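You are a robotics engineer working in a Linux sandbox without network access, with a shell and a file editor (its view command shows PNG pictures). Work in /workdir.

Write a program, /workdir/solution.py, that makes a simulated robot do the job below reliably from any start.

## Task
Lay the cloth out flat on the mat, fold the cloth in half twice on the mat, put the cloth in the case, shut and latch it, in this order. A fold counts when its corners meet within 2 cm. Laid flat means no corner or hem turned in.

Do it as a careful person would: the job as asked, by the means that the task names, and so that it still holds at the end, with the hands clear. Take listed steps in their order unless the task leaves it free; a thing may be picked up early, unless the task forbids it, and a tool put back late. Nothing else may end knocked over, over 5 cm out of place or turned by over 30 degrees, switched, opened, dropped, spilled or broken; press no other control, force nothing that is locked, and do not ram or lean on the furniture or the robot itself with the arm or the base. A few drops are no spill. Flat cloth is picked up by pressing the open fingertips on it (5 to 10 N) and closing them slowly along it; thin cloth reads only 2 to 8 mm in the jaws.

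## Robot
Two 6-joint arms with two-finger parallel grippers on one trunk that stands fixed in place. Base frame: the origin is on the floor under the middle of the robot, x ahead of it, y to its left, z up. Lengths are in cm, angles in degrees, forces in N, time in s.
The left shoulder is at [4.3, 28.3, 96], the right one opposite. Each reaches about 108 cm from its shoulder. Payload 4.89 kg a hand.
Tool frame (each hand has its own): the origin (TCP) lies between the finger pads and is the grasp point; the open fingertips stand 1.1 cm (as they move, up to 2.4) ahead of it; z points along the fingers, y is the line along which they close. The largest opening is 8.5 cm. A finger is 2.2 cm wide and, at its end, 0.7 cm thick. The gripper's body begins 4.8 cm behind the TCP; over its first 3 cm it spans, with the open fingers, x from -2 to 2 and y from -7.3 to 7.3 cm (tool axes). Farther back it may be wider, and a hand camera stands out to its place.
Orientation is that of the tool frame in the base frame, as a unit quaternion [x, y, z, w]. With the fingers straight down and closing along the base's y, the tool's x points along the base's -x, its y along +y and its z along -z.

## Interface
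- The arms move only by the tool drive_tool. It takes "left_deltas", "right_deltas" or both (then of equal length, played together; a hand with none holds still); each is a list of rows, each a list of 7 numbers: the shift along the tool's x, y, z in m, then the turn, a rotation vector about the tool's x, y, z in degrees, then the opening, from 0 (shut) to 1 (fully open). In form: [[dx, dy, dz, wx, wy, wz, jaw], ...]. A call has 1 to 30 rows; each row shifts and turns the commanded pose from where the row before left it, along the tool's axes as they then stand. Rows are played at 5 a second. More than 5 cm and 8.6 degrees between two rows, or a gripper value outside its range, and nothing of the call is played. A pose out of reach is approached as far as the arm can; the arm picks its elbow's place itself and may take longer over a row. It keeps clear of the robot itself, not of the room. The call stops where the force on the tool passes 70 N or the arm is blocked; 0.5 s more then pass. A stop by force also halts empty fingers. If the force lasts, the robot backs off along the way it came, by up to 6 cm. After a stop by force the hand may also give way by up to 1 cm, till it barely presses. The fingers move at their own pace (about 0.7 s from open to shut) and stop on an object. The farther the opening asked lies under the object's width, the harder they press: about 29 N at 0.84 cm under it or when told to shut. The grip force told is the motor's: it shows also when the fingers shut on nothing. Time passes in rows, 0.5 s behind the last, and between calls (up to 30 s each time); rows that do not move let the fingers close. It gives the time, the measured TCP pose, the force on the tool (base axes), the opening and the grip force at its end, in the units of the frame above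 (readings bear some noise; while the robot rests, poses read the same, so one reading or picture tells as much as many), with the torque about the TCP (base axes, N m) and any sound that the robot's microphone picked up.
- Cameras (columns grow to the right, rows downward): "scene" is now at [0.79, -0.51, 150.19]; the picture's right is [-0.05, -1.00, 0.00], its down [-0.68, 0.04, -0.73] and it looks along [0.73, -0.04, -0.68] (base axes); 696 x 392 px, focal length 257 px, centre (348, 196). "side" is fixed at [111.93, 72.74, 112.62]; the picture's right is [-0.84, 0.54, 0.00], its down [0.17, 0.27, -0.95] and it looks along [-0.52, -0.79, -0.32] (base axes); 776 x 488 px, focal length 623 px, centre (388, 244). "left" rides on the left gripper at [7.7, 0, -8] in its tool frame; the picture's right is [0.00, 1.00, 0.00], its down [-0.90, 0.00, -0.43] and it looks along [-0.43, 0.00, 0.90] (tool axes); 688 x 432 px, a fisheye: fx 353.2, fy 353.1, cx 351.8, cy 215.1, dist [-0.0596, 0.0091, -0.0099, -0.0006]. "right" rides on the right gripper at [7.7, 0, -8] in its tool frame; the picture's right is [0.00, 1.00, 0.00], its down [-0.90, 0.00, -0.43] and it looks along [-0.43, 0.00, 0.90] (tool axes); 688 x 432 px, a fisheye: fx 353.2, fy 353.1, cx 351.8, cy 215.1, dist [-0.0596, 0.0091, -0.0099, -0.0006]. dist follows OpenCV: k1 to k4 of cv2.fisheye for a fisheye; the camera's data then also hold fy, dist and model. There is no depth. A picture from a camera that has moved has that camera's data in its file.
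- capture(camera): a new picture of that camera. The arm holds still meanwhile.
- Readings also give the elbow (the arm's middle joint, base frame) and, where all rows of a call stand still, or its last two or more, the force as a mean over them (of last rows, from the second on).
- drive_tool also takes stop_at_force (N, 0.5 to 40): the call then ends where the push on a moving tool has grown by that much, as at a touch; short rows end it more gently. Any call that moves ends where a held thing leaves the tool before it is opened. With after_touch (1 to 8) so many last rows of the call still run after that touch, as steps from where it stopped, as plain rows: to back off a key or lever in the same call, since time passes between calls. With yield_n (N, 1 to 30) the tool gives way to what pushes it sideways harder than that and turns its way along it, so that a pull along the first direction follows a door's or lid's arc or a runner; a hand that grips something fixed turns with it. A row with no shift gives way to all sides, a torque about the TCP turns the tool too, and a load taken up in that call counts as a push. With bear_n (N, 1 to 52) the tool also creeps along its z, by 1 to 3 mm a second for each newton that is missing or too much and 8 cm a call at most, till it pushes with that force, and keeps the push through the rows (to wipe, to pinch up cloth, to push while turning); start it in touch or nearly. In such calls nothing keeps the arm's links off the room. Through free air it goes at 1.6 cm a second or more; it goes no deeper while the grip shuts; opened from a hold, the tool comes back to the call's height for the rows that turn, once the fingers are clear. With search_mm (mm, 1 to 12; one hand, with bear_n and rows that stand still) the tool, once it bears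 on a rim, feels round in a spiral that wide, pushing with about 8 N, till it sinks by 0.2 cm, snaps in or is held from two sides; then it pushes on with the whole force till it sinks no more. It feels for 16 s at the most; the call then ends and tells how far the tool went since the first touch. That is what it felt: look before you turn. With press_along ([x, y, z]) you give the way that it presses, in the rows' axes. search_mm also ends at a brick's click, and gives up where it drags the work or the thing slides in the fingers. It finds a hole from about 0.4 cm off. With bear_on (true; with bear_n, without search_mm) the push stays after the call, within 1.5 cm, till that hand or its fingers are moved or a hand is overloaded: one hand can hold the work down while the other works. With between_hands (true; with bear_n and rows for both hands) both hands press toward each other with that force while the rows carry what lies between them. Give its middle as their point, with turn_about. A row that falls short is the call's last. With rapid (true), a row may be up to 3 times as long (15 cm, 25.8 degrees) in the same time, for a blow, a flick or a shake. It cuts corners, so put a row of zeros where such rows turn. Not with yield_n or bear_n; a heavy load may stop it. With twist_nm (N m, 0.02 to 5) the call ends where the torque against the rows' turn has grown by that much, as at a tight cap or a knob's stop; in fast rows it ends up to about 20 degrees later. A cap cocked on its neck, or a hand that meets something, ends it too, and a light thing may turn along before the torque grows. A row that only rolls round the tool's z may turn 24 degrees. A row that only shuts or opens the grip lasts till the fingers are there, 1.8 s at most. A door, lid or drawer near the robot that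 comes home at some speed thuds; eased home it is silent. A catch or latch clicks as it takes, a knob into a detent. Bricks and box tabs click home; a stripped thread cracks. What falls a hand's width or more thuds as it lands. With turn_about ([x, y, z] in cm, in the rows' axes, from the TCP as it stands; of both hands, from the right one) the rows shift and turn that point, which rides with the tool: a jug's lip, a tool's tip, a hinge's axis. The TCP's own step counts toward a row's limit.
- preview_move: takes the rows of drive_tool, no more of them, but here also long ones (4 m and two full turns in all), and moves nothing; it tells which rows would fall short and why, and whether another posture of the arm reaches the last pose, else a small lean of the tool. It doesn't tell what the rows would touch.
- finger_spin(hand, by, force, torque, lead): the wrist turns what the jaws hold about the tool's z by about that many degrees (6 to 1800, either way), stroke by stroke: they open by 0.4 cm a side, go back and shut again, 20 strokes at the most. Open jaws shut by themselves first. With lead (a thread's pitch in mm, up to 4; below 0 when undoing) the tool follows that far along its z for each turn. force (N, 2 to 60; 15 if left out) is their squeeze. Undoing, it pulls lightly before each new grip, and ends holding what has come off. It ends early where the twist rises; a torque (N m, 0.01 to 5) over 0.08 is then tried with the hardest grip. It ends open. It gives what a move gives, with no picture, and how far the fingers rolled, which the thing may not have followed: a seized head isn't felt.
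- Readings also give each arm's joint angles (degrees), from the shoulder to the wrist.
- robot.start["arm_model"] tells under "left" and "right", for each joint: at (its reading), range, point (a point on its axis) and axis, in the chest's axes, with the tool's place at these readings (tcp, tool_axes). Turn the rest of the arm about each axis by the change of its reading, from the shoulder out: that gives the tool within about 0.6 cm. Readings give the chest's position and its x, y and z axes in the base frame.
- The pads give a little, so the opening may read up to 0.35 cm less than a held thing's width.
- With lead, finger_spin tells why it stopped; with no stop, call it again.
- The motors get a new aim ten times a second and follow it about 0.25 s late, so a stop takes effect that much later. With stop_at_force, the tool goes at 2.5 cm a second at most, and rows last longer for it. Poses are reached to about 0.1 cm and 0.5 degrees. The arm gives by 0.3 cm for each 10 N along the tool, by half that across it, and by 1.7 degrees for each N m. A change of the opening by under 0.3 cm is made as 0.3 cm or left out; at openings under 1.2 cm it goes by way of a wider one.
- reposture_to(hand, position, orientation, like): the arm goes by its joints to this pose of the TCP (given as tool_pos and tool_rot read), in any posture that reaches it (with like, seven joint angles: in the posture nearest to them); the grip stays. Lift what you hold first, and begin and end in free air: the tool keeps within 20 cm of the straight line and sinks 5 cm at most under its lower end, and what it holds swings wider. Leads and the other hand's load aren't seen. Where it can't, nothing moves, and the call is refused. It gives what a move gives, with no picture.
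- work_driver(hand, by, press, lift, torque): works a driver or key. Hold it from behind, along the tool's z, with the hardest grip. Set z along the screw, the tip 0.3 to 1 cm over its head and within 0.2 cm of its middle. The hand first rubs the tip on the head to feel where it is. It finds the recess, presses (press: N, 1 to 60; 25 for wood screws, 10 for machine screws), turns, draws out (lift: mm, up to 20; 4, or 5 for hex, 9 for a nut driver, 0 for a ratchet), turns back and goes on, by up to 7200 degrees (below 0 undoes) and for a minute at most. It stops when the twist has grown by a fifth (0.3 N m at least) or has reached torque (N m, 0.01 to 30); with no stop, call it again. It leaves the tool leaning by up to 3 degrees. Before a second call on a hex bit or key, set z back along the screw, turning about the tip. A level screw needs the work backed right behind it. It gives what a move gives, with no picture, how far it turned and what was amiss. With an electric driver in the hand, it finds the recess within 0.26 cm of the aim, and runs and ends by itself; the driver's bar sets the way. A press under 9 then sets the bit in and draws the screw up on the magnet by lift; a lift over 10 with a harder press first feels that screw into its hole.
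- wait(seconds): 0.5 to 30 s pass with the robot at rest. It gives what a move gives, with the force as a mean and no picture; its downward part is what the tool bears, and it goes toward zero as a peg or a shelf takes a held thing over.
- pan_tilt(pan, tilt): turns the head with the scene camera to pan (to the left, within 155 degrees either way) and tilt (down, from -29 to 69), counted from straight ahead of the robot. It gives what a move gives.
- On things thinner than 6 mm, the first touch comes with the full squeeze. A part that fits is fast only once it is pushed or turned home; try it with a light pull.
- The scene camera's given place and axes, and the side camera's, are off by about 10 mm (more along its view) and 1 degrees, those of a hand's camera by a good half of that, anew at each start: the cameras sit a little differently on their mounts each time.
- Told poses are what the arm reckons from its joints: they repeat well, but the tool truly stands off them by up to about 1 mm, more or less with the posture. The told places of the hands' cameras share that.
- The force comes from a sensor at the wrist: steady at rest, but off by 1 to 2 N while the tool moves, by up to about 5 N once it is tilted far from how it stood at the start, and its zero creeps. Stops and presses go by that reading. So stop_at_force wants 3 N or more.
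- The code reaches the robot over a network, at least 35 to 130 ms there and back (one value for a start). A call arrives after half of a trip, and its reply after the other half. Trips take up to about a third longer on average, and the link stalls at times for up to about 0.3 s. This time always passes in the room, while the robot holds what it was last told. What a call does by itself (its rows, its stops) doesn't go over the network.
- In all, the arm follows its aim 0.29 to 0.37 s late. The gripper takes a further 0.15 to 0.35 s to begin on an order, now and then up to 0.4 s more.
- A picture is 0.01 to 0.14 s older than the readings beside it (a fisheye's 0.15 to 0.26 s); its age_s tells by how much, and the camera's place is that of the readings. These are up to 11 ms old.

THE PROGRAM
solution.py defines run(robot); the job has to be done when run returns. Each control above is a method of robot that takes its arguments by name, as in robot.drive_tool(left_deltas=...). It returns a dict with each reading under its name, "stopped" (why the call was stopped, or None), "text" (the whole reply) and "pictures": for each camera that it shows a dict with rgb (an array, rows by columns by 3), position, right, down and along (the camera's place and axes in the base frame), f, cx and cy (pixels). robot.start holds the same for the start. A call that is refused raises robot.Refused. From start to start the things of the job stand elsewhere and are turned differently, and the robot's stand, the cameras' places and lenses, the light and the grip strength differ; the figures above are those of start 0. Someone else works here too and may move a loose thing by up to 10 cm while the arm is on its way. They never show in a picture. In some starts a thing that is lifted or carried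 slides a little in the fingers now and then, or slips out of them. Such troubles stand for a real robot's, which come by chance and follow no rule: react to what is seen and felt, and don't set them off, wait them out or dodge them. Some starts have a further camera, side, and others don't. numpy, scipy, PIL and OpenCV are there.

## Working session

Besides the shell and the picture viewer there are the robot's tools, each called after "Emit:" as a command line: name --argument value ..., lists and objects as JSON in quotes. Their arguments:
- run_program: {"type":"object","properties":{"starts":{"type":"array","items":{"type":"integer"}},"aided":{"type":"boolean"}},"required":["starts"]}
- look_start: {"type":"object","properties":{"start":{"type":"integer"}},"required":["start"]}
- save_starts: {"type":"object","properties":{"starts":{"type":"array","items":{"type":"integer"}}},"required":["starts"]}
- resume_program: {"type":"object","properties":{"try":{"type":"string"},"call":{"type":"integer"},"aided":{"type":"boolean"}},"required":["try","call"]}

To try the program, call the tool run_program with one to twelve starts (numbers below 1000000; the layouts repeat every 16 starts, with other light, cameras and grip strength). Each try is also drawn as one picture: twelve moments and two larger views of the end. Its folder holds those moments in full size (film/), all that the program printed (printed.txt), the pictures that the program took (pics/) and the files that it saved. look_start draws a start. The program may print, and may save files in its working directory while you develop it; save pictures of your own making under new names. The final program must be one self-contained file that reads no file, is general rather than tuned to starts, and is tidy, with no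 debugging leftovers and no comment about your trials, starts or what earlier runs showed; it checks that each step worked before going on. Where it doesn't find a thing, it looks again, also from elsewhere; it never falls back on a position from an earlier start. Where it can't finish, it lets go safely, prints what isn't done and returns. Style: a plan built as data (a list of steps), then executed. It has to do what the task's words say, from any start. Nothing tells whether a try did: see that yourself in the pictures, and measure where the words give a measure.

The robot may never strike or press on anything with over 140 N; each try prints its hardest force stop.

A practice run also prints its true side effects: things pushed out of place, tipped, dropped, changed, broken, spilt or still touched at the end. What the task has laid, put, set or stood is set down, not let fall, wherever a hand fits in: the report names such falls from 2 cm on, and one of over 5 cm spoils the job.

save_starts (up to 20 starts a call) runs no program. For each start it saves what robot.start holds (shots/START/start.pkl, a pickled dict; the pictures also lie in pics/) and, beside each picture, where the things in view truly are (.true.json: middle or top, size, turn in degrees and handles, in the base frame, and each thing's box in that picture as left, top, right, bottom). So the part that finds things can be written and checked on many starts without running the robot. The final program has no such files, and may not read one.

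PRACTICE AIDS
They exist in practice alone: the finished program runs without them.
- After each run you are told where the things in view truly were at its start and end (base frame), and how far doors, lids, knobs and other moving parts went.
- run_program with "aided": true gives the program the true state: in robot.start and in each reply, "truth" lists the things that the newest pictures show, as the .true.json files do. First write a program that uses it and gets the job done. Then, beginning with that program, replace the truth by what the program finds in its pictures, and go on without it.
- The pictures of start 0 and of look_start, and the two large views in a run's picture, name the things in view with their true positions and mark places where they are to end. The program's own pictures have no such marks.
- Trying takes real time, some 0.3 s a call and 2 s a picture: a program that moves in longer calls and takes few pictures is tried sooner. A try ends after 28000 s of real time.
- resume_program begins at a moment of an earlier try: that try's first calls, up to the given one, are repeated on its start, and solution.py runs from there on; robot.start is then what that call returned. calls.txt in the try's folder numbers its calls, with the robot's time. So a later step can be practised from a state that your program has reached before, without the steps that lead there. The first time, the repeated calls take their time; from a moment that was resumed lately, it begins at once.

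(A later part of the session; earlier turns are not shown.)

Emit:
run_program --starts '[48,49,50,52,53,55,56,58,59,60,61,63]' --aided true

```text
start 48: the program ran to its end; ended at 648 s after 331 calls; force stops 0; side effects: none; picture: runs/090_start48/film.png
truly, at the start (base frame, cm): cloth middle [77.1, 34.0, 75.6], its own corners [[87.3, 34.7, 74.1], [80.0, 28.3, 74.1], [67.6, 35.0, 74.1], [73.2, 43.3, 74.1]], 30% lying open; mat top [81.0, 0.0, 74.2], turned -90.0 degrees; case latch middle [84.8, -30.5, 78.4], turned to 75.0 degrees (shut 0.0, open 75.0)
truly, at the end (base frame, cm): cloth middle [78.4, -45.2, 75.3], its own corners [[73.7, -37.1, 74.5], [71.6, -39.9, 74.5], [68.7, -41.0, 74.8], [84.9, -49.9, 77.5]], 27% lying open; mat top [81.0, 0.0, 74.2], turned -90.0 degrees; case top [75.9, -44.9, 74.4], turned -180.0 degrees; case lid middle [75.9, -58.1, 88.7], turned to 112.0 degrees (shut 0.0, open 112.0); case latch middle [75.9, -33.5, 78.4], turned to 75.0 degrees (shut 0.0, open 75.0); case middle [75.9, -44.4, 76.9], turned -180.0 degrees
truly, parts that move: case latch turns from 0 (shut) to 75 (open) degrees: 75 at the start, 75 to 75 on the way, 75 at the end; case lid turns from 0 (shut) to 112 (open) degrees: 112 at the start, 112 to 112 on the way, 112 at the end
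Setback in 'lay the cloth out flat': the fingers did not get hold of the hem.

start 49: the program ran to its end; ended at 756 s after 387 calls; force stops 0; side effects: none; picture: runs/090_start49/film.png
truly, at the start (base frame, cm): cloth middle [73.9, 31.2, 75.7], its own corners [[82.5, 33.7, 74.1], [77.1, 25.7, 74.1], [64.4, 30.8, 74.1], [77.0, 33.0, 77.4]], 25% lying open; mat top [81.0, 0.0, 74.2], turned -90.0 degrees; case top [75.8, -33.0, 74.4], turned 7.0 degrees; case lid middle [74.2, -19.9, 88.7], turned to 112.0 degrees (shut 0.0, open 112.0); case middle [75.9, -33.4, 76.9], turned 7.0 degrees; case latch middle [77.2, -44.2, 78.4], turned to 75.0 degrees (shut 0.0, open 75.0)
truly, at the end (base frame, cm): cloth middle [76.6, -47.3, 75.9], its own corners [[70.7, -40.3, 74.5], [80.7, -50.2, 74.5], [69.4, -42.6, 74.5], [69.8, -41.7, 76.0]], 23% lying open; mat top [81.0, 0.0, 74.2], turned -90.0 degrees; case top [75.9, -46.4, 74.4], turned -179.0 degrees; case lid middle [76.2, -59.6, 88.7], turned to 112.0 degrees (shut 0.0, open 112.0); case latch middle [75.7, -35.1, 78.4], turned to 75.0 degrees (shut 0.0, open 75.0); case middle [75.9, -46.0, 76.9], turned -179.0 degrees
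truly, parts that move: case lid turns from 0 (shut) to 112 (open) degrees: 112 at the start, 112 to 112 on the way, 112 at the end; case latch turns from 0 (shut) to 75 (open) degrees: 75 at the start, 75 to 75 on the way, 75 at the end

start 50: the program ran to its end; ended at 502 s after 320 calls; force stops 0; side effects: lc cloth on the floor; picture: runs/090_start50/film.png
truly, at the start (base frame, cm): cloth middle [73.5, 21.9, 75.6], its own corners [[80.3, 26.1, 74.1], [75.7, 18.3, 74.1], [64.1, 17.6, 74.1], [77.9, 20.1, 75.5]], 25% lying open; mat top [81.0, -10.0, 74.2], turned -90.0 degrees; case top [84.8, -30.7, 74.6], turned 68.0 degrees; case lid middle [72.5, -26.1, 88.9], turned to 112.0 degrees (shut 0.0, open 112.0); case middle [85.2, -30.9, 77.1], turned 68.0 degrees
truly, at the end (base frame, cm): cloth middle [54.7, -45.9, 0.7], its own corners [[61.2, -29.9, 0.1], [46.7, -48.5, 0.1], [50.0, -60.7, 2.6], [66.9, -52.9, 0.1]], 62% lying open; mat top [81.0, -10.0, 74.2], turned -90.0 degrees; case top [75.8, -55.1, 74.4], turned 179.0 degrees; case lid middle [75.6, -68.3, 88.7], turned to 112.0 degrees (shut 0.0, open 112.0); case latch middle [75.9, -43.8, 78.4], turned to 75.0 degrees (shut 0.0, open 75.0)
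truly, parts that move: case lid turns from 0 (shut) to 112 (open) degrees: 112 at the start, 112 to 112 on the way, 112 at the end; case latch turns from 0 (shut) to 75 (open) degrees: 75 at the start, 75 to 75 on the way, 75 at the end
Setback in 'lay the cloth out flat': the cloth slipped out of the fingers.
While letting go: a hand did not get through (stopped in row 7 (left hand): the held thing left the tool; the commanded pose is now the measured one).
Setback in 'lay the cloth out flat': the cloth is out of the left hand's reach.
Setback in 'lay the cloth out flat': the cloth is nowhere to be seen.
Setback in 'lay the cloth out flat': the cloth is nowhere to be seen.
Setback in 'lay the cloth out flat': the cloth is nowhere to be seen.
Setback in 'lay the cloth out flat': the cloth is nowhere to be seen.
Setback in 'lay the cloth out flat': the cloth is nowhere to be seen.
Setback in 'lay the cloth out flat': the cloth is nowhere to be seen.
Setback in 'lay the cloth out flat': the cloth is nowhere to be seen.
Setback in 'lay the cloth out flat': the cloth is nowhere to be seen.
Setback in 'lay the cloth out flat': the cloth is nowhere to be seen.
Setback in 'lay the cloth out flat': the cloth is nowhere to be seen.
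Setback in 'lay the cloth out flat': the cloth is nowhere to be seen.
Not done: lay the cloth out flat; fold the cloth once; fold the cloth again; put the cloth in the case; put the case back; shut the lid; latch the lid; bring the hands clear.

start 52: the program ran to its end; ended at 901 s after 427 calls; force stops 0; side effects: lc cloth is still touched; picture: runs/090_start52/film.png
truly, at the start (base frame, cm): cloth middle [83.0, 31.4, 76.2], its own corners [[91.4, 34.3, 74.1], [85.6, 25.7, 74.1], [73.8, 33.6, 74.1], [87.7, 32.7, 74.2]], 25% lying open; mat top [81.0, 0.0, 74.2], turned -90.0 degrees; case top [87.0, -20.8, 74.6], turned 162.0 degrees; case lid middle [82.9, -33.5, 88.6], turned to 112.0 degrees (shut 0.0, open 112.0)
truly, at the end (base frame, cm): cloth middle [85.3, 0.2, 75.3], its own corners [[87.5, -14.1, 77.2], [78.8, 1.5, 75.3], [86.7, 12.1, 74.3], [72.6, 2.0, 74.3]], 39% lying open; mat top [81.0, 0.0, 74.2], turned -90.0 degrees; case latch middle [76.0, -31.3, 78.4], turned to 75.0 degrees (shut 0.0, open 75.0); case middle [76.2, -42.2, 76.9], turned -179.0 degrees; case lid middle [76.5, -55.8, 88.7], turned to 112.0 degrees (shut 0.0, open 112.0)
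truly, parts that move: case lid turns from 0 (shut) to 112 (open) degrees: 112 at the start, 112 to 112 on the way, 112 at the end; case latch turns from 0 (shut) to 75 (open) degrees: 75 at the start, 75 to 75 on the way, 75 at the end
Setback in 'fold the cloth again': the second fold is not true.
Setback in 'lay the cloth out flat': the cloth slipped out of the fingers.
Setback in 'lay the cloth out flat': the fingers did not get hold of the hem.
time up

start 53: the program ran to its end; ended at 906 s after 460 calls; force stops 0; side effects: lc cloth is still touched; picture: runs/090_start53/film.png
truly, at the start (base frame, cm): cloth middle [83.2, 34.0, 75.6], its own corners [[90.8, 39.0, 74.1], [88.7, 31.2, 74.1], [74.1, 25.0, 74.1], [86.0, 38.8, 79.0]], 30% lying open; mat top [86.0, 0.0, 74.2], turned -90.0 degrees; case top [76.9, -27.3, 74.5], turned 7.0 degrees; case lid middle [75.2, -14.4, 88.9], turned to 112.0 degrees (shut 0.0, open 112.0); case middle [77.0, -27.8, 77.0], turned 7.0 degrees; case latch middle [78.4, -38.6, 78.4], turned to 75.0 degrees (shut 0.0, open 75.0)
truly, at the end (base frame, cm): cloth middle [78.5, 11.6, 75.1], its own corners [[79.6, 10.1, 74.2], [77.8, -5.2, 74.3], [80.8, 5.2, 74.4], [78.9, 29.8, 76.6]], 52% lying open; mat top [86.0, 0.0, 74.2], turned -90.0 degrees; case top [81.4, -46.1, 74.4], turned -179.0 degrees; case latch middle [81.1, -34.8, 78.4], turned to 75.0 degrees (shut 0.0, open 75.0); case middle [81.4, -45.6, 76.9], turned -179.0 degrees
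truly, parts that move: case lid turns from 0 (shut) to 112 (open) degrees: 112 at the start, 112 to 112 on the way, 112 at the end; case latch turns from 0 (shut) to 75 (open) degrees: 75 at the start, 75 to 75 on the way, 75 at the end
Setback in 'put the cloth in the case': the fingers did not get hold of all layers.
Setback in 'put the cloth in the case': the cloth no longer lies folded.
Setback in 'lay the cloth out flat': the fingers did not get hold of the hem.
time up

start 55: the program ran to its end; ended at 900 s after 424 calls; force stops 0; side effects: lc cloth is still touched; picture: runs/090_start55/film.png
truly, at the start (base frame, cm): cloth middle [82.1, 11.6, 75.6], its own corners [[91.9, 13.5, 74.1], [85.8, 6.4, 74.1], [71.3, 10.8, 74.1], [83.2, 19.0, 76.7]], 27% lying open; mat top [81.0, -20.0, 74.2], turned -90.0 degrees; case top [74.4, -42.7, 74.5], turned -4.0 degrees; case lid middle [75.3, -29.7, 89.0], turned to 112.0 degrees (shut 0.0, open 112.0); case middle [74.4, -43.2, 77.0], turned -4.0 degrees; case latch middle [73.7, -54.0, 78.4], turned to 75.0 degrees (shut 0.0, open 75.0)
truly, at the end (base frame, cm): cloth middle [76.2, 13.3, 75.3], its own corners [[68.3, 13.0, 74.6], [77.0, 13.5, 74.1], [75.0, 10.3, 74.1], [74.0, -1.2, 74.1]], 38% lying open; mat top [81.0, -20.0, 74.2], turned -90.0 degrees; case top [76.1, -65.2, 74.4], turned -180.0 degrees
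truly, parts that move: case lid turns from 0 (shut) to 112 (open) degrees: 112 at the start, 112 to 112 on the way, 112 at the end; case latch turns from 0 (shut) to 75 (open) degrees: 75 at the start, 75 to 75 on the way, 75 at the end
Setback in 'fold the cloth again': the second fold is not true.
Setback in 'lay the cloth out flat': the fingers did not get hold of the hem.
Setback in 'lay the cloth out flat': the cloth slipped out of the fingers.
Setback in 'lay the cloth out flat': the cloth is out of the left hand's reach.
Setback in 'lay the cloth out flat': the cloth is out of the left hand's reach.
time up

start 56: the program ran to its end; ended at 902 s after 420 calls; force stops 0; side effects: lc cloth is still touched; picture: runs/090_start56/film.png
truly, at the start (base frame, cm): cloth middle [77.4, 27.5, 76.2], its own corners [[83.9, 32.8, 74.1], [81.8, 24.0, 74.1], [68.4, 17.9, 75.0], [79.1, 25.1, 77.7]], 27% lying open; mat top [81.0, -5.0, 74.2], turned -90.0 degrees; case top [80.8, -37.5, 74.4], turned 84.0 degrees; case lid middle [67.7, -36.2, 88.7], turned to 112.0 degrees (shut 0.0, open 112.0); case middle [81.2, -37.5, 76.9], turned 84.0 degrees
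truly, at the end (base frame, cm): cloth middle [84.0, -0.5, 74.9], its own corners [[75.2, -1.1, 74.3], [86.5, 14.5, 75.1], [70.4, 2.4, 74.3], [85.5, -16.5, 75.3]], 47% lying open; mat top [81.0, -5.0, 74.2], turned -90.0 degrees; case top [75.7, -50.1, 74.4], turned 180.0 degrees; case latch middle [75.7, -38.8, 78.4], turned to 75.0 degrees (shut 0.0, open 75.0); case middle [75.7, -49.7, 76.9], turned 180.0 degrees
truly, parts that move: case lid turns from 0 (shut) to 112 (open) degrees: 112 at the start, 112 to 112 on the way, 112 at the end; case latch turns from 0 (shut) to 75 (open) degrees: 75 at the start, 75 to 75 on the way, 75 at the end
Setback in 'lay the cloth out flat': the fingers did not get hold of the hem.
Setback in 'lay the cloth out flat': a hand did not get through (stopped in row 11 (left hand): the held thing left the tool; the commanded pose is now the measured one).
time up

start 58: the program ran to its end; ended at 901 s after 425 calls; force stops 0; side effects: none; picture: runs/090_start58/film.png
truly, at the start (base frame, cm): cloth middle [83.7, 31.1, 75.6], its own corners [[92.5, 33.9, 74.1], [86.7, 26.6, 74.1], [75.5, 31.5, 74.1], [88.8, 34.6, 78.2]], 25% lying open; mat top [86.0, -5.0, 74.2], turned -90.0 degrees; case top [84.8, -29.1, 74.5], turned -41.0 degrees; case latch middle [77.4, -37.7, 78.4], turned to 75.0 degrees (shut 0.0, open 75.0); case lid middle [93.4, -19.3, 88.9], turned to 112.0 degrees (shut 0.0, open 112.0); case middle [84.5, -29.5, 77.0], turned -41.0 degrees
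truly, at the end (base frame, cm): cloth middle [74.7, -0.3, 74.5], its own corners [[61.4, -12.0, 73.1], [63.0, 14.2, 74.4], [77.7, 7.7, 75.3], [80.5, -13.3, 74.4]], 78% lying open; mat top [86.0, -5.0, 74.2], turned -90.0 degrees; case latch middle [80.9, -38.4, 78.4], turned to 75.0 degrees (shut 0.0, open 75.0); case middle [81.0, -49.2, 76.9], turned -180.0 degrees
truly, parts that move: case latch turns from 0 (shut) to 75 (open) degrees: 75 at the start, 75 to 75 on the way, 75 at the end; case lid turns from 0 (shut) to 112 (open) degrees: 112 at the start, 112 to 112 on the way, 112 at the end
Setback in 'fold the cloth again': the second fold is not true.
time up

start 59: the program ran to its end; ended at 904 s after 409 calls; force stops 0; side effects: none; picture: runs/090_start59/film.png
truly, at the start (base frame, cm): cloth middle [75.0, 27.9, 76.1], its own corners [[82.7, 29.2, 74.1], [76.8, 21.7, 74.1], [63.8, 25.1, 74.1], [79.9, 31.3, 76.6]], 25% lying open; mat top [81.0, -10.0, 74.2], turned -90.0 degrees; case top [81.8, -32.0, 74.5], turned -122.0 degrees; case latch middle [72.2, -26.1, 78.6], turned to 75.0 degrees (shut 0.0, open 75.0); case lid middle [93.0, -39.1, 88.7], turned to 112.0 degrees (shut 0.0, open 112.0); case middle [81.4, -31.8, 77.0], turned -122.0 degrees
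truly, at the end (base frame, cm): cloth middle [80.1, -0.7, 74.3], its own corners [[93.5, 13.1, 74.1], [66.3, 12.9, 74.1], [66.5, -14.3, 74.3], [93.8, -13.9, 76.0]], 100% lying open; mat top [81.0, -10.0, 74.2], turned -90.0 degrees; case top [76.0, -54.9, 74.4], turned 180.0 degrees; case latch middle [76.1, -43.6, 78.4], turned to 75.0 degrees (shut 0.0, open 75.0)
truly, parts that move: case latch turns from 0 (shut) to 75 (open) degrees: 75 at the start, 75 to 75 on the way, 75 at the end; case lid turns from 0 (shut) to 112 (open) degrees: 112 at the start, 112 to 112 on the way, 112 at the end
Setback in 'lay the cloth out flat': the fingers did not get hold of the hem.
time up

start 60: the program ran to its end; ended at 903 s after 416 calls; force stops 0; side effects: lc cloth is still touched; picture: runs/090_start60/film.png
truly, at the start (base frame, cm): cloth middle [78.6, 44.6, 75.5], its own corners [[86.8, 51.6, 74.1], [85.9, 42.9, 74.1], [70.4, 36.5, 74.1], [73.7, 42.1, 76.8]], 34% lying open; mat top [81.0, 10.0, 74.2], turned -90.0 degrees; case top [74.2, -32.3, 74.4], turned 1.0 degrees; case lid middle [74.1, -19.1, 88.7], turned to 112.0 degrees (shut 0.0, open 112.0); case middle [74.2, -32.7, 76.9], turned 1.0 degrees; case latch middle [74.3, -43.6, 78.4], turned to 75.0 degrees (shut 0.0, open 75.0)
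truly, at the end (base frame, cm): cloth middle [83.8, 6.3, 74.6], its own corners [[85.8, -11.8, 74.8], [73.9, 4.0, 74.3], [88.8, 24.7, 75.5], [71.9, 10.5, 74.8]], 49% lying open; mat top [81.0, 10.0, 74.2], turned -90.0 degrees; case top [76.3, -34.6, 74.4], turned -180.0 degrees; case latch middle [76.3, -23.3, 78.4], turned to 75.0 degrees (shut 0.0, open 75.0); case middle [76.3, -34.1, 76.9], turned -180.0 degrees; case lid middle [76.4, -47.8, 88.7], turned to 112.0 degrees (shut 0.0, open 112.0)
truly, parts that move: case lid turns from 0 (shut) to 112 (open) degrees: 112 at the start, 112 to 112 on the way, 112 at the end; case latch turns from 0 (shut) to 75 (open) degrees: 75 at the start, 75 to 75 on the way, 75 at the end
Setback in 'lay the cloth out flat': the fingers did not get hold of the hem.
time up

start 61: the program ran to its end; ended at 903 s after 434 calls; force stops 0; side effects: lc cloth is still touched; picture: runs/090_start61/film.png
truly, at the start (base frame, cm): cloth middle [74.0, 31.8, 75.4], its own corners [[84.4, 34.7, 74.1], [79.0, 27.6, 74.1], [64.0, 29.5, 74.1], [64.3, 37.8, 74.1]], 32% lying open; mat top [81.0, 0.0, 74.2], turned -90.0 degrees; case top [83.9, -28.5, 74.5], turned 61.0 degrees; case lid middle [72.2, -22.3, 88.8], turned to 112.0 degrees (shut 0.0, open 112.0); case middle [84.3, -28.7, 77.0], turned 61.0 degrees; case latch middle [93.8, -34.0, 78.5], turned to 75.0 degrees (shut 0.0, open 75.0)
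truly, at the end (base frame, cm): cloth middle [85.6, -2.4, 75.4], its own corners [[78.0, -6.7, 74.3], [86.1, -17.5, 75.0], [75.2, 2.9, 74.3], [87.0, 10.7, 75.6]], 38% lying open; mat top [81.0, 0.0, 74.2], turned -90.0 degrees; case top [76.0, -44.8, 74.4], turned -180.0 degrees; case latch middle [76.0, -33.5, 78.4], turned to 75.0 degrees (shut 0.0, open 75.0); case middle [76.0, -44.3, 76.9], turned -180.0 degrees
truly, parts that move: case lid turns from 0 (shut) to 112 (open) degrees: 112 at the start, 112 to 112 on the way, 112 at the end; case latch turns from 0 (shut) to 75 (open) degrees: 75 at the start, 75 to 75 on the way, 75 at the end
Setback in 'lay the cloth out flat': the fingers did not get hold of the hem.
Setback in 'lay the cloth out flat': the fingers did not get hold of the hem.
Setback in 'lay the cloth out flat': the fingers did not get hold of the hem.
time up

start 63: the program ran to its end; ended at 732 s after 360 calls; force stops 0; side effects: none; picture: runs/090_start63/film.png
truly, at the start (base frame, cm): cloth middle [77.6, 24.7, 75.8], its own corners [[86.8, 28.7, 75.1], [82.0, 20.3, 74.1], [68.1, 23.5, 74.1], [77.4, 31.8, 77.8]], 26% lying open; mat top [81.0, -10.0, 74.2], turned -90.0 degrees; case top [80.7, -30.2, 74.6], turned 136.0 degrees; case lid middle [71.5, -39.8, 88.7], turned to 112.0 degrees (shut 0.0, open 112.0); case middle [81.0, -29.9, 77.1], turned 136.0 degrees; case latch middle [88.6, -22.2, 78.6], turned to 75.0 degrees (shut 0.0, open 75.0)
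truly, at the end (base frame, cm): cloth middle [97.1, -20.5, 75.4], its own corners [[94.0, -14.1, 74.8], [97.8, -21.9, 78.2], [97.7, -23.6, 74.3], [103.0, -12.6, 75.0]], 24% lying open; mat top [81.0, -10.0, 74.2], turned -90.0 degrees; case top [76.1, -53.7, 74.4], turned -180.0 degrees; case lid middle [76.2, -66.9, 88.7], turned to 112.0 degrees (shut 0.0, open 112.0); case latch middle [76.0, -42.4, 78.4], turned to 75.0 degrees (shut 0.0, open 75.0)
truly, parts that move: case lid turns from 0 (shut) to 112 (open) degrees: 112 at the start, 112 to 112 on the way, 112 at the end; case latch turns from 0 (shut) to 75 (open) degrees: 75 at the start, 75 to 75 on the way, 75 at the end
Setback in 'lay the cloth out flat': the cloth slipped out of the fingers.
Setback in 'lay the cloth out flat': the fingers did not get hold of the hem.
Setback in 'lay the cloth out flat': a hand did not get through (stopped in row 21 (left hand): the held thing left the tool; the commanded pose is now the measured one).
Setback in 'lay the cloth out flat': the cloth is out of the left hand's reach.
Setback in 'lay the cloth out flat': the cloth is out of the left hand's reach.
Setback in 'lay the cloth out flat': the cloth is out of the left hand's reach.
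Setback in 'lay the cloth out flat': the cloth is out of the left hand's reach.
Setback in 'lay the cloth out flat': the cloth is out of the left hand's reach.
Setback in 'lay the cloth out flat': the cloth is out of the left hand's reach.
Setback in 'lay the cloth out flat': the cloth is out of the left hand's reach.
Setback in 'lay the cloth out flat': the cloth is out of the left hand's reach.
Setback in 'lay the cloth out flat': the cloth is out of the left hand's reach.
Setback in 'lay the cloth out flat': the cloth is out of the left hand's reach.
Not done: lay the cloth out flat; fold the cloth once; fold the cloth again; put the cloth in the case; put the case back; shut the lid; latch the lid; bring the hands clear.
```

```bash
cd /workdir; python3 /tmp/an5.py 090
```

```text
48 5.0 
   @119 lay the cloth out flat: <0.30> f? | l3/45:.19 <0.44> L31.7 r1/45:.19 S33.3 <0.40> l2/45:.19 S22.6 <0.71> f? | FACE[0.15, 0.0] !!the fingers did not get hold of the hem!! 
   @321 lay the cloth out flat: <0.69> f? | l2/45:.15 <0.36> L31.4 r0/45:.19 S32.9 <0.41> l3/45:.19 S19.7 <0.82> f? | FACE[0.15, 0.15] S23.5 <1.00> f? 
   @494 fold the cloth once: f? l2/45:.19(14) 
   @527 fold the cloth again: FACE[0.19, 0.15] <0.28> 
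   @598 put the cloth in the case:
49 5.0 
   @124 lay the cloth out flat: <0.25> f? | l2/45:.2 <0.35> L22.3 l0/45:.17 <0.38> L25.6 r3/45:.54 r3/0:.2 S24.2 <0.44> <0.45> f? | l0/45:.17 <0.43> L29.0 r0/45:.24 S31.7 <0.70> l3/45:.0* l3/0:.17 S20.6 <0.86> f? | <0.86> f? | FACE[0.17, 0.17] S24.2 <0.98> f? | FACE[0.17, 0.17] S23.4 <1.00> f? 
   @569 fold the cloth once: f? l3/0:.2(13) 
   @602 fold the cloth again: FACE[0.2, 0.2] <0.27> 
   @672 put the cloth in the case:
50 5.6 
   @133 lay the cloth out flat: <0.25> f? | l2/45:.28 <0.49> L25.7 r0/45:.24 S27.4 <0.36> l3/45:.28 l3/0:.0* l3/-45:.0*(5) l3/45:.24 S23.4 <0.85> f? | FACE[0.08, 0.15] !!the cloth slipped out of the fingers!! 
   @377 lay the cloth out flat: <0.62> f? | !!the cloth is out of the left hand's reach!! 
   @394 lay the cloth out flat: !!the cloth is nowhere to be seen!! 
   @394 lay the cloth out flat: !!the cloth is nowhere to be seen!! 
   @394 lay the cloth out flat: !!the cloth is nowhere to be seen!! 
   @394 lay the cloth out flat: !!the cloth is nowhere to be seen!! 
   @394 lay the cloth out flat: !!the cloth is nowhere to be seen!! 
   @394 lay the cloth out flat: !!the cloth is nowhere to be seen!! 
   @394 lay the cloth out flat: !!the cloth is nowhere to be seen!! 
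   @394 lay the cloth out flat: !!the cloth is nowhere to be seen!! 
   @394 lay the cloth out flat: !!the cloth is nowhere to be seen!! 
   @394 lay the cloth out flat: !!the cloth is nowhere to be seen!! 
   @394 lay the cloth out flat: !!the cloth is nowhere to be seen!!
52 5.0 
   @124 lay the cloth out flat: <0.25> f? | l2/45:.23 <0.41> L31.8 r0/45:.28(5) S31.6 <0.47> l1/45:.21 S18.6 <0.74> f? | FACE[0.16, 0.12] S22.7 <0.97> f? 
   @306 fold the cloth once: f? l3/45:.21(14) 
   @339 fold the cloth again: FACE[0.21, 0.16] <0.31> !!the second fold is not true!! 
   @420 lay the cloth out flat: f? | l2/45:.16 <0.32> L24.8 r1/45:.23 S23.6 <0.45> l2/45:.21 S13.8 <0.34> f? | l1/45:.28 <0.51> L25.6 r3/45:.23 S30.5 !!the cloth slipped out of the fingers!! 
   @631 lay the cloth out flat: <0.42> f? | l2/45:.21 <0.35> L29.1 r2/45:.23 S30.1 <0.47> l3/45:.23 S20.7 <0.78> f? | FACE[0.05, 0.23] !!the fingers did not get hold of the hem!! 
   @824 lay the cloth out flat: <0.84> f? | l2/45:.23 <0.42> L28.1 r0/45:.28 S28.4
53 5.6 
   @126 lay the cloth out flat: <0.30> f? | l2/45:.2 <0.45> L24.7 r0/45:.04 r0/0:.24 S25.5 <0.40> l3/45:.0* l3/0:.04* l3/-45:.2 S24.3 <0.68> f? | FACE[0.16, 0.16] S24.3 <0.96> f? 
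   @394 fold the cloth once: f? l2/-45:.2(13) 
   @428 fold the cloth again: FACE[0.2, 0.28] <0.28> 
   @499 put the cloth in the case: !!the fingers did not get hold of all layers!! 
   @583 put the cloth in the case: <0.23> !!the cloth no longer lies folded!! 
   @598 lay the cloth out flat: <0.23> f? | l3/45:.44(7) l3/0:.2(9) <0.28> L19.6 l0/45:.24 <0.32> L27.6 r2/45:.2 S27.4 <0.49> l3/45:.24 S23.0 <0.78> f? | FACE[0.04, 0.0] !!the fingers did not get hold of the hem!! 
   @844 lay the cloth out flat: <0.75> f? | l3/45:.16 <0.55> L35.1
55 5.0 
   @128 lay the cloth out flat: <0.27> f? | l2/45:.19 <0.33> L17.5 l0/45:.19 <0.34> L22.2 l3/45:.19 <0.41> L26.1 r1/45:.16 S24.3 <0.72> <0.73> f? | FACE[0.19, 0.19] S23.0 <0.97> f? | <0.99> f? 
   @393 fold the cloth once: f? l2/45:.19(14) 
   @427 fold the cloth again: FACE[0.16, 0.16] <0.29> !!the second fold is not true!! 
   @506 lay the cloth out flat: f? | l0/45:.56(5) l0/0:.64 l0/-45:.16 <0.37> L26.7 r0/45:.16 S26.7 <0.54> <0.54> f? | FACE[0.0, 0.16] !!the fingers did not get hold of the hem!! 
   @690 lay the cloth out flat: <0.55> f? | l0/45:.16 <0.45> L28.6 r2/45:.19 S30.7 !!the cloth slipped out of the fingers!! 
   @777 lay the cloth out flat: <0.41> f? | !!the cloth is out of the left hand's reach!! 
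   @795 lay the cloth out flat: <0.41> f? | !!the cloth is out of the left hand's reach!! 
   @810 lay the cloth out flat: <0.41> f? | l0/45:.96(7) l1/0:.0*(7) l1/-45:.19(7)
56 5.6 
   @122 lay the cloth out flat: <0.27> f? | l2/45:.2 <0.39> L28.4 r0/45:.2 S30.3 <0.36> l3/45:.24 S17.6 <0.69> f? | FACE[0.2, 0.0] !!the fingers did not get hold of the hem!! 
   @312 lay the cloth out flat: <0.65> f? | l0/45:.2 <0.33> L31.0 r2/45:.32 r1/0:.24 S30.6 <0.48> l3/45:.2 S18.9 <0.55> f? | l2/45:.16 <0.43> L25.9 r0/45:.16 S28.5 <0.56> l3/45:.6 l3/0:.2 S21.3 <0.69> f? | FACE[0.08, 0.16] !!a hand did not get through (stopped in row 11!! 
   @667 lay the cloth out flat: <0.22> f? | l1/45:.2 <0.47> L23.9 r3/45:.24 S21.3 <0.32> <0.33> f? | l3/45:.36 l3/0:.24 <0.41> L20.2 l1/45:.24 <0.42> L29.1 r3/45:.2 S31.9
58 5.0 
   @127 lay the cloth out flat: <0.25> f? | l3/45:.3 l3/0:.23 <0.19> L9.0 l1/45:.19(6) <0.34> L24.3 r0/45:.19 S23.5 <0.39> l2/45:.19 S19.1 <0.84> f? | FACE[0.15, 0.15] S24.0 <0.97> f? | FACE[0.15, 1.06] S23.6 <0.91> f? | FACE[0.11, 1.1] S24.7 <0.99> f? | FACE[0.15, 0.15] S23.5 <0.99> f? 
   @562 fold the cloth once: f? l2/45:.15(13) 
   @597 fold the cloth again: FACE[0.15, 0.23] <0.28> !!the second fold is not true!! 
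   @679 lay the cloth out flat: f? | l2/45:.19(11) <0.24> L15.9 l1/45:.99 l1/0:.23 <0.52> L24.3 r3/45:.19 S26.2 <0.46> l2/45:.27 S19.4 <0.78> f? |
59 5.6 
   @127 lay the cloth out flat: <0.25> f? | l2/45:.23 <0.55> L29.5 r0/45:.23 S31.5 <0.35> l3/45:.52 l1/0:.2 S20.5 <0.64> f? | FACE[0.16, 0.16] S17.2 <0.98> f? | <0.99> f? | FACE[0.0, 0.16] !!the fingers did not get hold of the hem!! 
   @429 lay the cloth out flat: <0.87> f? | l2/45:.23 <0.37> L30.7 r0/45:.23 S31.7 <0.36> <0.39> f? | l0/45:.2 <0.37> L26.9 r2/45:.16 S28.5 <0.46> l3/45:.2 S18.4 <0.77> f? | FACE[0.16, 0.16] S23.1 <0.99> f? | <0.99> f? | FACE[0.16, 0.16] S23.2 <1.00> f? | <0.99> f? | FACE[0.16, 0.2] S23.8 <0.99> f? |
60 5.0 
   @128 lay the cloth out flat: <0.34> f? | l3/45:.24 <0.41> L27.6 r0/45:.19 S28.8 <0.44> l0/45:.19 S16.2 <0.51> f? | l1/45:.32 l1/0:.27 <0.50> L24.3 r3/45:.19 S24.1 <0.48> l0/45:.24 S18.9 <0.61> f? | l3/45:.27 <0.50> L26.2 r1/45:.19 S28.1 <0.41> l2/45:.27 S20.4 <0.83> f? | FACE[0.0, 0.24] !!the fingers did not get hold of the hem!! 
   @609 lay the cloth out flat: <0.76> f? | l1/45:.76 l1/0:.16 <0.41> L25.6 r3/45:.16 S24.3 <0.64> l2/45:.0*(6) l2/0:.19(6) S24.9 <0.44> f? | l2/45:.24 <0.31> L32.1 r0/45:.16 S33.0 <0.49> l3/45:.35 l3/0:.0*
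61 5.6 
   @131 lay the cloth out flat: <0.32> f? | l3/45:.19 <0.45> L30.6 r1/45:.19 S31.4 <0.41> l0/45:.19 S17.3 <0.83> f? | FACE[0.0, 0.19] !!the fingers did not get hold of the hem!! 
   @330 lay the cloth out flat: <0.76> f? | l2/45:.0* l2/0:.15 <0.40> L32.7 r0/45:.19 S33.0 <0.41> l1/45:.23 S18.4 <0.65> f? | FACE[0.15, 0.15] S22.9 <0.73> f? | FACE[0.19, 0.0] !!the fingers did not get hold of the hem!! 
   @605 lay the cloth out flat: <0.73> f? | l2/45:.15 <0.43> L34.5 r0/45:.0*(6) r0/0:.23 S35.1 <0.44> l1/45:.23 S19.8 <0.78> f? | FACE[0.15, 0.0] !!the fingers did not get hold of the hem!! 
   @816 lay the cloth out flat: <0.74> f? | l3/45:.15 <0.59> L31.6 r1/45:.19 S31.3
63 5.6 
   @123 lay the cloth out flat: <0.26> f? | l0/45:.23 <0.41> L32.4 r2/45:.23 S33.7 <0.36> l3/45:.21 S24.8 !!the cloth slipped out of the fingers!! 
   @271 lay the cloth out flat: <0.58> f? | FACE[0.16, 0.23] S19.6 <0.84> f? | FACE[0.28, 0.0] !!the fingers did not get hold of the hem!! 
   @386 lay the cloth out flat: <0.78> f? | l0/45:.28 <0.35> L31.1 r2/45:.28 S31.2 <0.40> l1/45:.23 S20.0 <0.75> f? | FACE[0.07, 0.16] !!a hand did not get through (stopped in row 21!! 
   @575 lay the cloth out flat: <0.24> f? | !!the cloth is out of the left hand's reach!! 
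   @594 lay the cloth out flat: <0.24> f? | !!the cloth is out of the left hand's reach!! 
   @610 lay the cloth out flat: <0.24> f? | !!the cloth is out of the left hand's reach!! 
   @625 lay the cloth out flat: <0.24> f? | !!the cloth is out of the left hand's reach!! 
   @640 lay the cloth out flat: <0.24> f? | !!the cloth is out of the left hand's reach!! 
   @655 lay the cloth out flat: <0.24> f? | !!the cloth is out of the left hand's reach!! 
   @671 lay the cloth out flat: <0.24> f? | !!the cloth is out of the left hand's reach!! 
   @686 lay the cloth out flat: <0.24> f? | !!the cloth is out of the left hand's reach!! 
   @701 lay the cloth out flat: <0.24> f? | !!the cloth is out of the left hand's reach!! 
   @717 lay the cloth out flat: <0.24> f? | !!the cloth is out of the left hand's reach!!
parity 0 turn 0 4 miss 0 thick 1
parity 0 turn 45 55 miss 1 thick 2
parity 1 turn 0 13 miss 3 thick 0
parity 1 turn 45 47 miss 2 thick 8
```

```bash
cd /workdir; for s in 48 49 52 53 55 58; do echo == $s; awk '/STEP fold the cloth once/{p=1} /TROUBLE/{if(p){print; exit}} p' runs/090_start$s/log.txt | grep "halves\|GRIP\|fold 1\|released\|laid\|places\|FACE\|folded?\|scoop\|stowed\|TROUBLE\|flat?" | sed 's/\[\[.*\]\] top/top/' | cut -c1-190; done
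```

```text
== 48
[245 494s] flat? [27.27 27.34 27.35 27.44] [38.92 38.44] gaps [0.41 0.05 0.33 0.15] hem 0.32 over -2.4
[249 500s]   halves left 14.01 13.72 [-0.   0.1]
[249 500s]   halves right 14.01 14.0 [-0.  0.]
[253 515s] GRIP [('left', 0, 4.3, array([79.6, 11.8]), 0.19, True), ('right', 0, 4.3, array([ 80.1, -11.7]), 0.19, True)]
[256 515s]   halves after left [79.57 11.9 ] [array([12.01, 12.11]), array([12.  , 12.32])]
[256 515s]   halves after right [ 80.   -11.63] [array([12. , 12.5]), array([12.08, 12.21])]
[262 527s] TRUE cloth fold 1 top 76.4 d01,12,23,30,02,13=[ 0.1 27.4  0.5 27.5 27.4 27.5] open 0.49
[272 548s] TRUE cloth released top 75.2 d01,12,23,30,02,13=[ 0.3 26.4  1.7 24.9 26.2 25.1] open 0.48
[280 562s] places [ 4.95 -4.93] [ 5.25 -5.83] [3.3 3.5] brink [58.04  0.04]
[285 570s] FACE [0.19, 0.15] [array([58.03,  5.26, 76.58]), array([58.06, -5.76, 76.51])]
[293 584s] TRUE cloth half laid top 85.4 d01,12,23,30,02,13=[ 4.1 16.  17.6 17.9 17.9 19.2] open 0.34
[297 592s] TRUE cloth laid top 76.6 d01,12,23,30,02,13=[ 4.   0.6 17.9 17.4  3.8 18.6] open 0.28
[301 598s] folded? 2 [0.4  1.14 1.09 0.56] gaps [0.62 0.17 0.43 1.25] out 0.62
[301 598s] folded? 2 [0.4  1.14 1.09 0.56] gaps [0.62 0.17 0.43 1.25] out 0.62
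[311 615s] TRUE cloth before scoop top 76.6 d01,12,23,30,02,13=[ 4.   0.6 17.9 17.4  3.8 18.6] open 0.28
[315 625s] GRIP [('right', 4, 5.7, array([72. ,  0.4]), 0.37, True)]
[315 625s] TRUE cloth scooped top 78.3 d01,12,23,30,02,13=[ 4.3  3.1 14.6 16.9  5.7 15.7] open 0.23
[331 647s] TRUE cloth stowed top 77.8 d01,12,23,30,02,13=[ 3.5  3.1 18.7 17.3  6.3 16.9] open 0.27
[331 647s]   saved d052_stowed
== 49
[279 569s] flat? [27.35 27.23 27.6  26.99] [38.96 38.23] gaps [0.03 0.65 0.59 0.31] hem 0.44 over -2.3
[283 575s]   halves left 13.81 13.91 [0.   0.01]
[283 575s]   halves right 14.1 13.69 [0.   0.01]
[287 590s] GRIP [('left', 0, 4.3, array([80.4, 11.5]), 0.2, True), ('right', 0, 4.3, array([ 79.9, -11.6]), 0.2, True)]
[290 590s]   halves after left [80.35 11.5 ] [array([11.61, 12.81]), array([11.83, 12.2 ])]
[290 590s]   halves after right [ 79.87 -11.61] [array([11.91, 12.1 ]), array([11.91, 12.1 ])]
[296 602s] TRUE cloth fold 1 top 76.8 d01,12,23,30,02,13=[ 0.2 27.5  0.7 27.6 27.6 27.5] open 0.47
[306 622s] TRUE cloth released top 75.7 d01,12,23,30,02,13=[ 0.4 26.8  1.2 26.8 27.2 26.4] open 0.48
[314 637s] places [ 4.93 -4.91] [ 4.93 -5.42] [3.3 3.8] brink [58.22  0.08]
[319 645s] FACE [0.2, 0.2] [array([58.22,  5.03, 76.52]), array([58.13, -5.34, 76.52])]
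[327 659s] TRUE cloth half laid top 86.1 d01,12,23,30,02,13=[ 0.4 15.4  2.3 15.1 15.6 14.9] open 0.31
[331 667s] TRUE cloth laid top 76.3 d01,12,23,30,02,13=[0.4 2.2 2.1 3.  2.2 2.8] open 0.27
[335 672s] folded? 2 [0.37 0.33 0.09 0.37] gaps [0.5  0.15 0.24 0.3 ] out 0.28
[335 672s] folded? 2 [0.37 0.33 0.09 0.37] gaps [0.5  0.15 0.24 0.3 ] out 0.28
[345 690s] TRUE cloth before scoop top 76.3 d01,12,23,30,02,13=[0.4 2.2 2.1 3.  2.2 2.8] open 0.27
[349 700s] GRIP [('right', 4, 5.7, array([74. , -4.2]), 0.65, True)]
[349 700s] TRUE cloth scooped top 78.3 d01,12,23,30,02,13=[2.8 3.3 1.8 2.3 0.7 4.3] open 0.22
[356 706s] TRUE cloth before scoop top 77.0 d01,12,23,30,02,13=[1.7 2.4 1.8 2.6 2.  3.2] open 0.25
[360 717s] GRIP [('right', 4, 6.3, array([73.7, -1.6]), 0.99, True)]
[360 717s] TRUE cloth scooped top 78.7 d01,12,23,30,02,13=[1.8 1.6 1.7 2.2 0.6 2.7] open 0.21
[367 723s] TRUE cloth before scoop top 77.3 d01,12,23,30,02,13=[2.2 2.3 1.6 2.1 0.9 2.9] open 0.24
[371 732s] GRIP [('right', 4, 5.3, array([73.6, -0.6]), 0.61, True)]
[371 732s] TRUE cloth scooped top 78.7 d01,12,23,30,02,13=[1.1 0.6 1.9 1.7 1.1 2.3] open 0.20
[387 755s] TRUE cloth stowed top 79.6 d01,12,23,30,02,13=[14.1 13.6  1.8  2.2  2.6 13.9] open 0.23
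[387 755s]   saved d058_stowed
== 52
[155 306s] flat? [26.79 27.44 26.81 26.55] [37.43 38.63] gaps [0.27 0.43 0.15 0.66] hem 0.82 over -1.4
[159 312s]   halves left 13.27 13.98 [0.01 0.25]
[159 312s]   halves right 13.67 13.96 [0.01 0.15]
[163 327s] GRIP [('left', 0, 4.3, array([79.8, 12.3]), 0.21, True), ('right', 0, 4.3, array([ 78.5, -10.7]), 0.21, True)]
[166 327s]   halves after left [79.8 12.3] [array([11.69, 11.91]), array([11.58, 11.89])]
[166 327s]   halves after right [ 78.5  -10.73] [array([12.77, 11.97]), array([12.46, 12.02])]
[172 339s] TRUE cloth fold 1 top 76.9 d01,12,23,30,02,13=[ 0.7 27.7  0.7 27.2 27.9 27. ] open 0.48
[182 360s] TRUE cloth released top 75.5 d01,12,23,30,02,13=[ 0.8 25.2  1.7 26.2 25.4 26. ] open 0.48
[190 375s] places [ 4.94 -4.7 ] [ 5.65 -5.8 ] [3.6  2.71] brink [58.08 -0.22]
[195 384s] FACE [0.21, 0.16] [array([57.94,  5.46, 76.62]), array([58.08, -5.97, 76.58])]
[203 397s] TRUE cloth half laid top 85.3 d01,12,23,30,02,13=[ 9.5 13.6 12.3 16.4 12.8 20. ] open 0.36
[207 406s] TRUE cloth laid top 77.5 d01,12,23,30,02,13=[10.4 13.4  8.8  1.6  9.8  9.5] open 0.31
[211 412s] folded? 2 [ 2.13  4.   -0.01 -0.33] gaps [1.71 1.01 1.05 0.06] out 1.93
[211 412s] TROUBLE the second fold is not true
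== 53
[194 394s] flat? [27.12 27.48 26.56 26.74] [38.8  37.49] gaps [0.08 0.23 0.63 0.45] hem 0.63 over -1.9
[198 400s]   halves left 14.48 13.27 [-0.    0.04]
[198 400s]   halves right 14.45 13.07 [-0.    0.08]
[202 416s] GRIP [('left', 0, 4.3, array([83.9, 11.6]), 0.2, True), ('right', 0, 4.3, array([ 85. , -11.5]), 0.2, True)]
[205 416s]   halves after left [83.83 11.62] [array([10.47, 11.67]), array([10.38, 11.7 ])]
[205 416s]   halves after right [ 84.96 -11.47] [array([12.44, 11.97]), array([12.39, 12.14])]
[211 428s] TRUE cloth fold 1 top 76.6 d01,12,23,30,02,13=[ 1.6 27.3  1.8 27.5 28.7 26.1] open 0.47
[221 448s] TRUE cloth released top 75.6 d01,12,23,30,02,13=[ 2.  25.   1.1 26.3 26.7 24.6] open 0.47
[229 463s] places [ 4.91 -4.77] [ 6.52 -3.86] [3.7 4.5] brink [63.14 -0.2 ]
[234 472s] FACE [0.2, 0.28] [array([62.99,  6.36, 76.39]), array([63.08, -4.07, 76.4 ])]
[242 486s] TRUE cloth half laid top 85.1 d01,12,23,30,02,13=[ 2.4 12.8  1.1 13.4 14.  12.2] open 0.30
[246 494s] TRUE cloth laid top 76.6 d01,12,23,30,02,13=[2.7 1.6 0.9 4.6 3.7 2.4] open 0.28
[250 499s] folded? 2 [0.58 0.68 1.95 0.05] gaps [0.63 0.24 0.36 1.07] out 0.3
[250 499s] folded? 2 [0.58 0.68 1.95 0.05] gaps [0.63 0.24 0.36 1.07] out 0.3
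[260 517s] TRUE cloth before scoop top 76.6 d01,12,23,30,02,13=[2.7 1.6 0.9 4.6 3.7 2.4] open 0.28
[264 527s] GRIP [('right', 4, 6.3, array([79.2, -4. ]), 0.8, True)]
[264 527s] TRUE cloth scooped top 79.1 d01,12,23,30,02,13=[2.2 4.  4.4 4.8 3.9 2.7] open 0.21
[271 533s] TRUE cloth before scoop top 77.0 d01,12,23,30,02,13=[2.8 2.8 3.7 5.2 2.9 2.6] open 0.25
[275 543s] GRIP [('right', 4, 5.7, array([79.1, -2.4]), 1.12, True)]
[275 543s] TRUE cloth scooped top 78.2 d01,12,23,30,02,13=[2.1 1.5 3.2 4.8 2.3 2.8] open 0.21
[282 548s] TRUE cloth before scoop top 77.1 d01,12,23,30,02,13=[3.3 2.9 2.8 5.  3.2 2.5] open 0.25
[286 558s] GRIP [('right', 4, 5.3, array([79. , -1.4]), 0.68, True)]
[286 558s] TRUE cloth scooped top 78.2 d01,12,23,30,02,13=[2.6 0.4 2.3 4.7 3.  2.5] open 0.19
[293 563s] TRUE cloth before scoop top 77.3 d01,12,23,30,02,13=[2.5 1.3 2.6 4.7 3.  2.2] open 0.23
[297 574s] GRIP [('right', 4, 6.0, array([78.8,  1. ]), 1.24, True)]
[297 574s] TRUE cloth scooped top 78.6 d01,12,23,30,02,13=[2.1 0.8 2.5 4.6 2.5 2.5] open 0.20
[301 578s] TROUBLE the fingers did not get hold of all layers
== 55
[189 393s] flat? [26.94 26.91 27.25 27.4 ] [37.61 39.09] gaps [0.13 0.35 0.39 0.59] hem 0.49 over -2.1
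[193 400s]   halves left 13.71 13.31 [0.   0.02]
[193 400s]   halves right 13.89 13.31 [-0.   -0.02]
[197 415s] GRIP [('left', 0, 4.3, array([79.7, -8.4]), 0.19, True), ('right', 0, 4.3, array([ 79.3, -31.6]), 0.19, True)]
[200 415s]   halves after left [79.75 -8.4 ] [array([11.8 , 11.69]), array([11.71, 11.69])]
[200 415s]   halves after right [ 79.21 -31.67] [array([11.99, 11.39]), array([11.71, 11.57])]
[206 427s] TRUE cloth fold 1 top 76.7 d01,12,23,30,02,13=[ 1.3 27.1  0.1 27.2 27.3 27. ] open 0.46
[216 447s] TRUE cloth released top 75.6 d01,12,23,30,02,13=[ 1.3 25.7  1.4 24.7 25.7 24.7] open 0.49
[224 462s] places [16.88  7.12] [17.18  6.12] [3.6 3.3] brink [ 58.14 -20.01]
[229 470s] FACE [0.16, 0.16] [array([58.11, -2.72, 76.24]), array([ 58.16, -13.97,  76.57])]
[237 484s] TRUE cloth half laid top 85.0 d01,12,23,30,02,13=[14.4 16.  17.  12.2 20.  19.5] open 0.35
[241 492s] TRUE cloth laid top 78.5 d01,12,23,30,02,13=[14.4  1.9 17.1 11.3 14.9 17.9] open 0.29
[245 498s] folded? 2 [0.59 4.73 0.81 1.38] gaps [0.58 2.62 0.58 1.67] out 1.31
[245 498s] TROUBLE the second fold is not true
== 58
[274 562s] flat? [27.24 27.66 27.91 26.97] [38.94 38.68] gaps [0.77 0.1  0.34 0.26] hem 0.54 over -1.8
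[278 568s]   halves left 14.37 13.63 [ 0.01 -0.14]
[278 568s]   halves right 14.23 13.72 [ 0.01 -0.13]
[282 584s] GRIP [('left', 0, 4.3, array([83.6,  6.8]), 0.15, True), ('right', 0, 4.3, array([ 84.8, -16.5]), 0.23, True)]
[285 584s]   halves after left [83.66  6.77] [array([11.86, 12.46]), array([11.79, 12.69])]
[285 584s]   halves after right [ 84.75 -16.46] [array([12.22, 12.64]), array([12.23, 12.66])]
[291 597s] TRUE cloth fold 1 top 76.6 d01,12,23,30,02,13=[ 0.8 27.6  1.8 27.3 28.3 26.6] open 0.50
[301 618s] TRUE cloth released top 75.9 d01,12,23,30,02,13=[ 2.6 24.6  3.7 26.5 26.9 24. ] open 0.49
[309 633s] places [9.97 0.05] [11.87  1.45] [3.6 4.8] brink [63.13 -5.04]
[314 642s] FACE [0.15, 0.23] [array([63.06,  6.85, 76.47]), array([63.11, -3.64, 76.65])]
[322 656s] TRUE cloth half laid top 85.4 d01,12,23,30,02,13=[ 3.2 13.   2.2 15.3 14.8 13.3] open 0.31
[326 664s] TRUE cloth laid top 78.6 d01,12,23,30,02,13=[3.2 2.5 2.1 3.1 3.4 0.6] open 0.28
[330 670s] folded? 2 [ 0.5   0.77  2.43 -0.14] gaps [0.81 0.85 1.39 0.79] out 0.37
[330 670s] TROUBLE the second fold is not true
```

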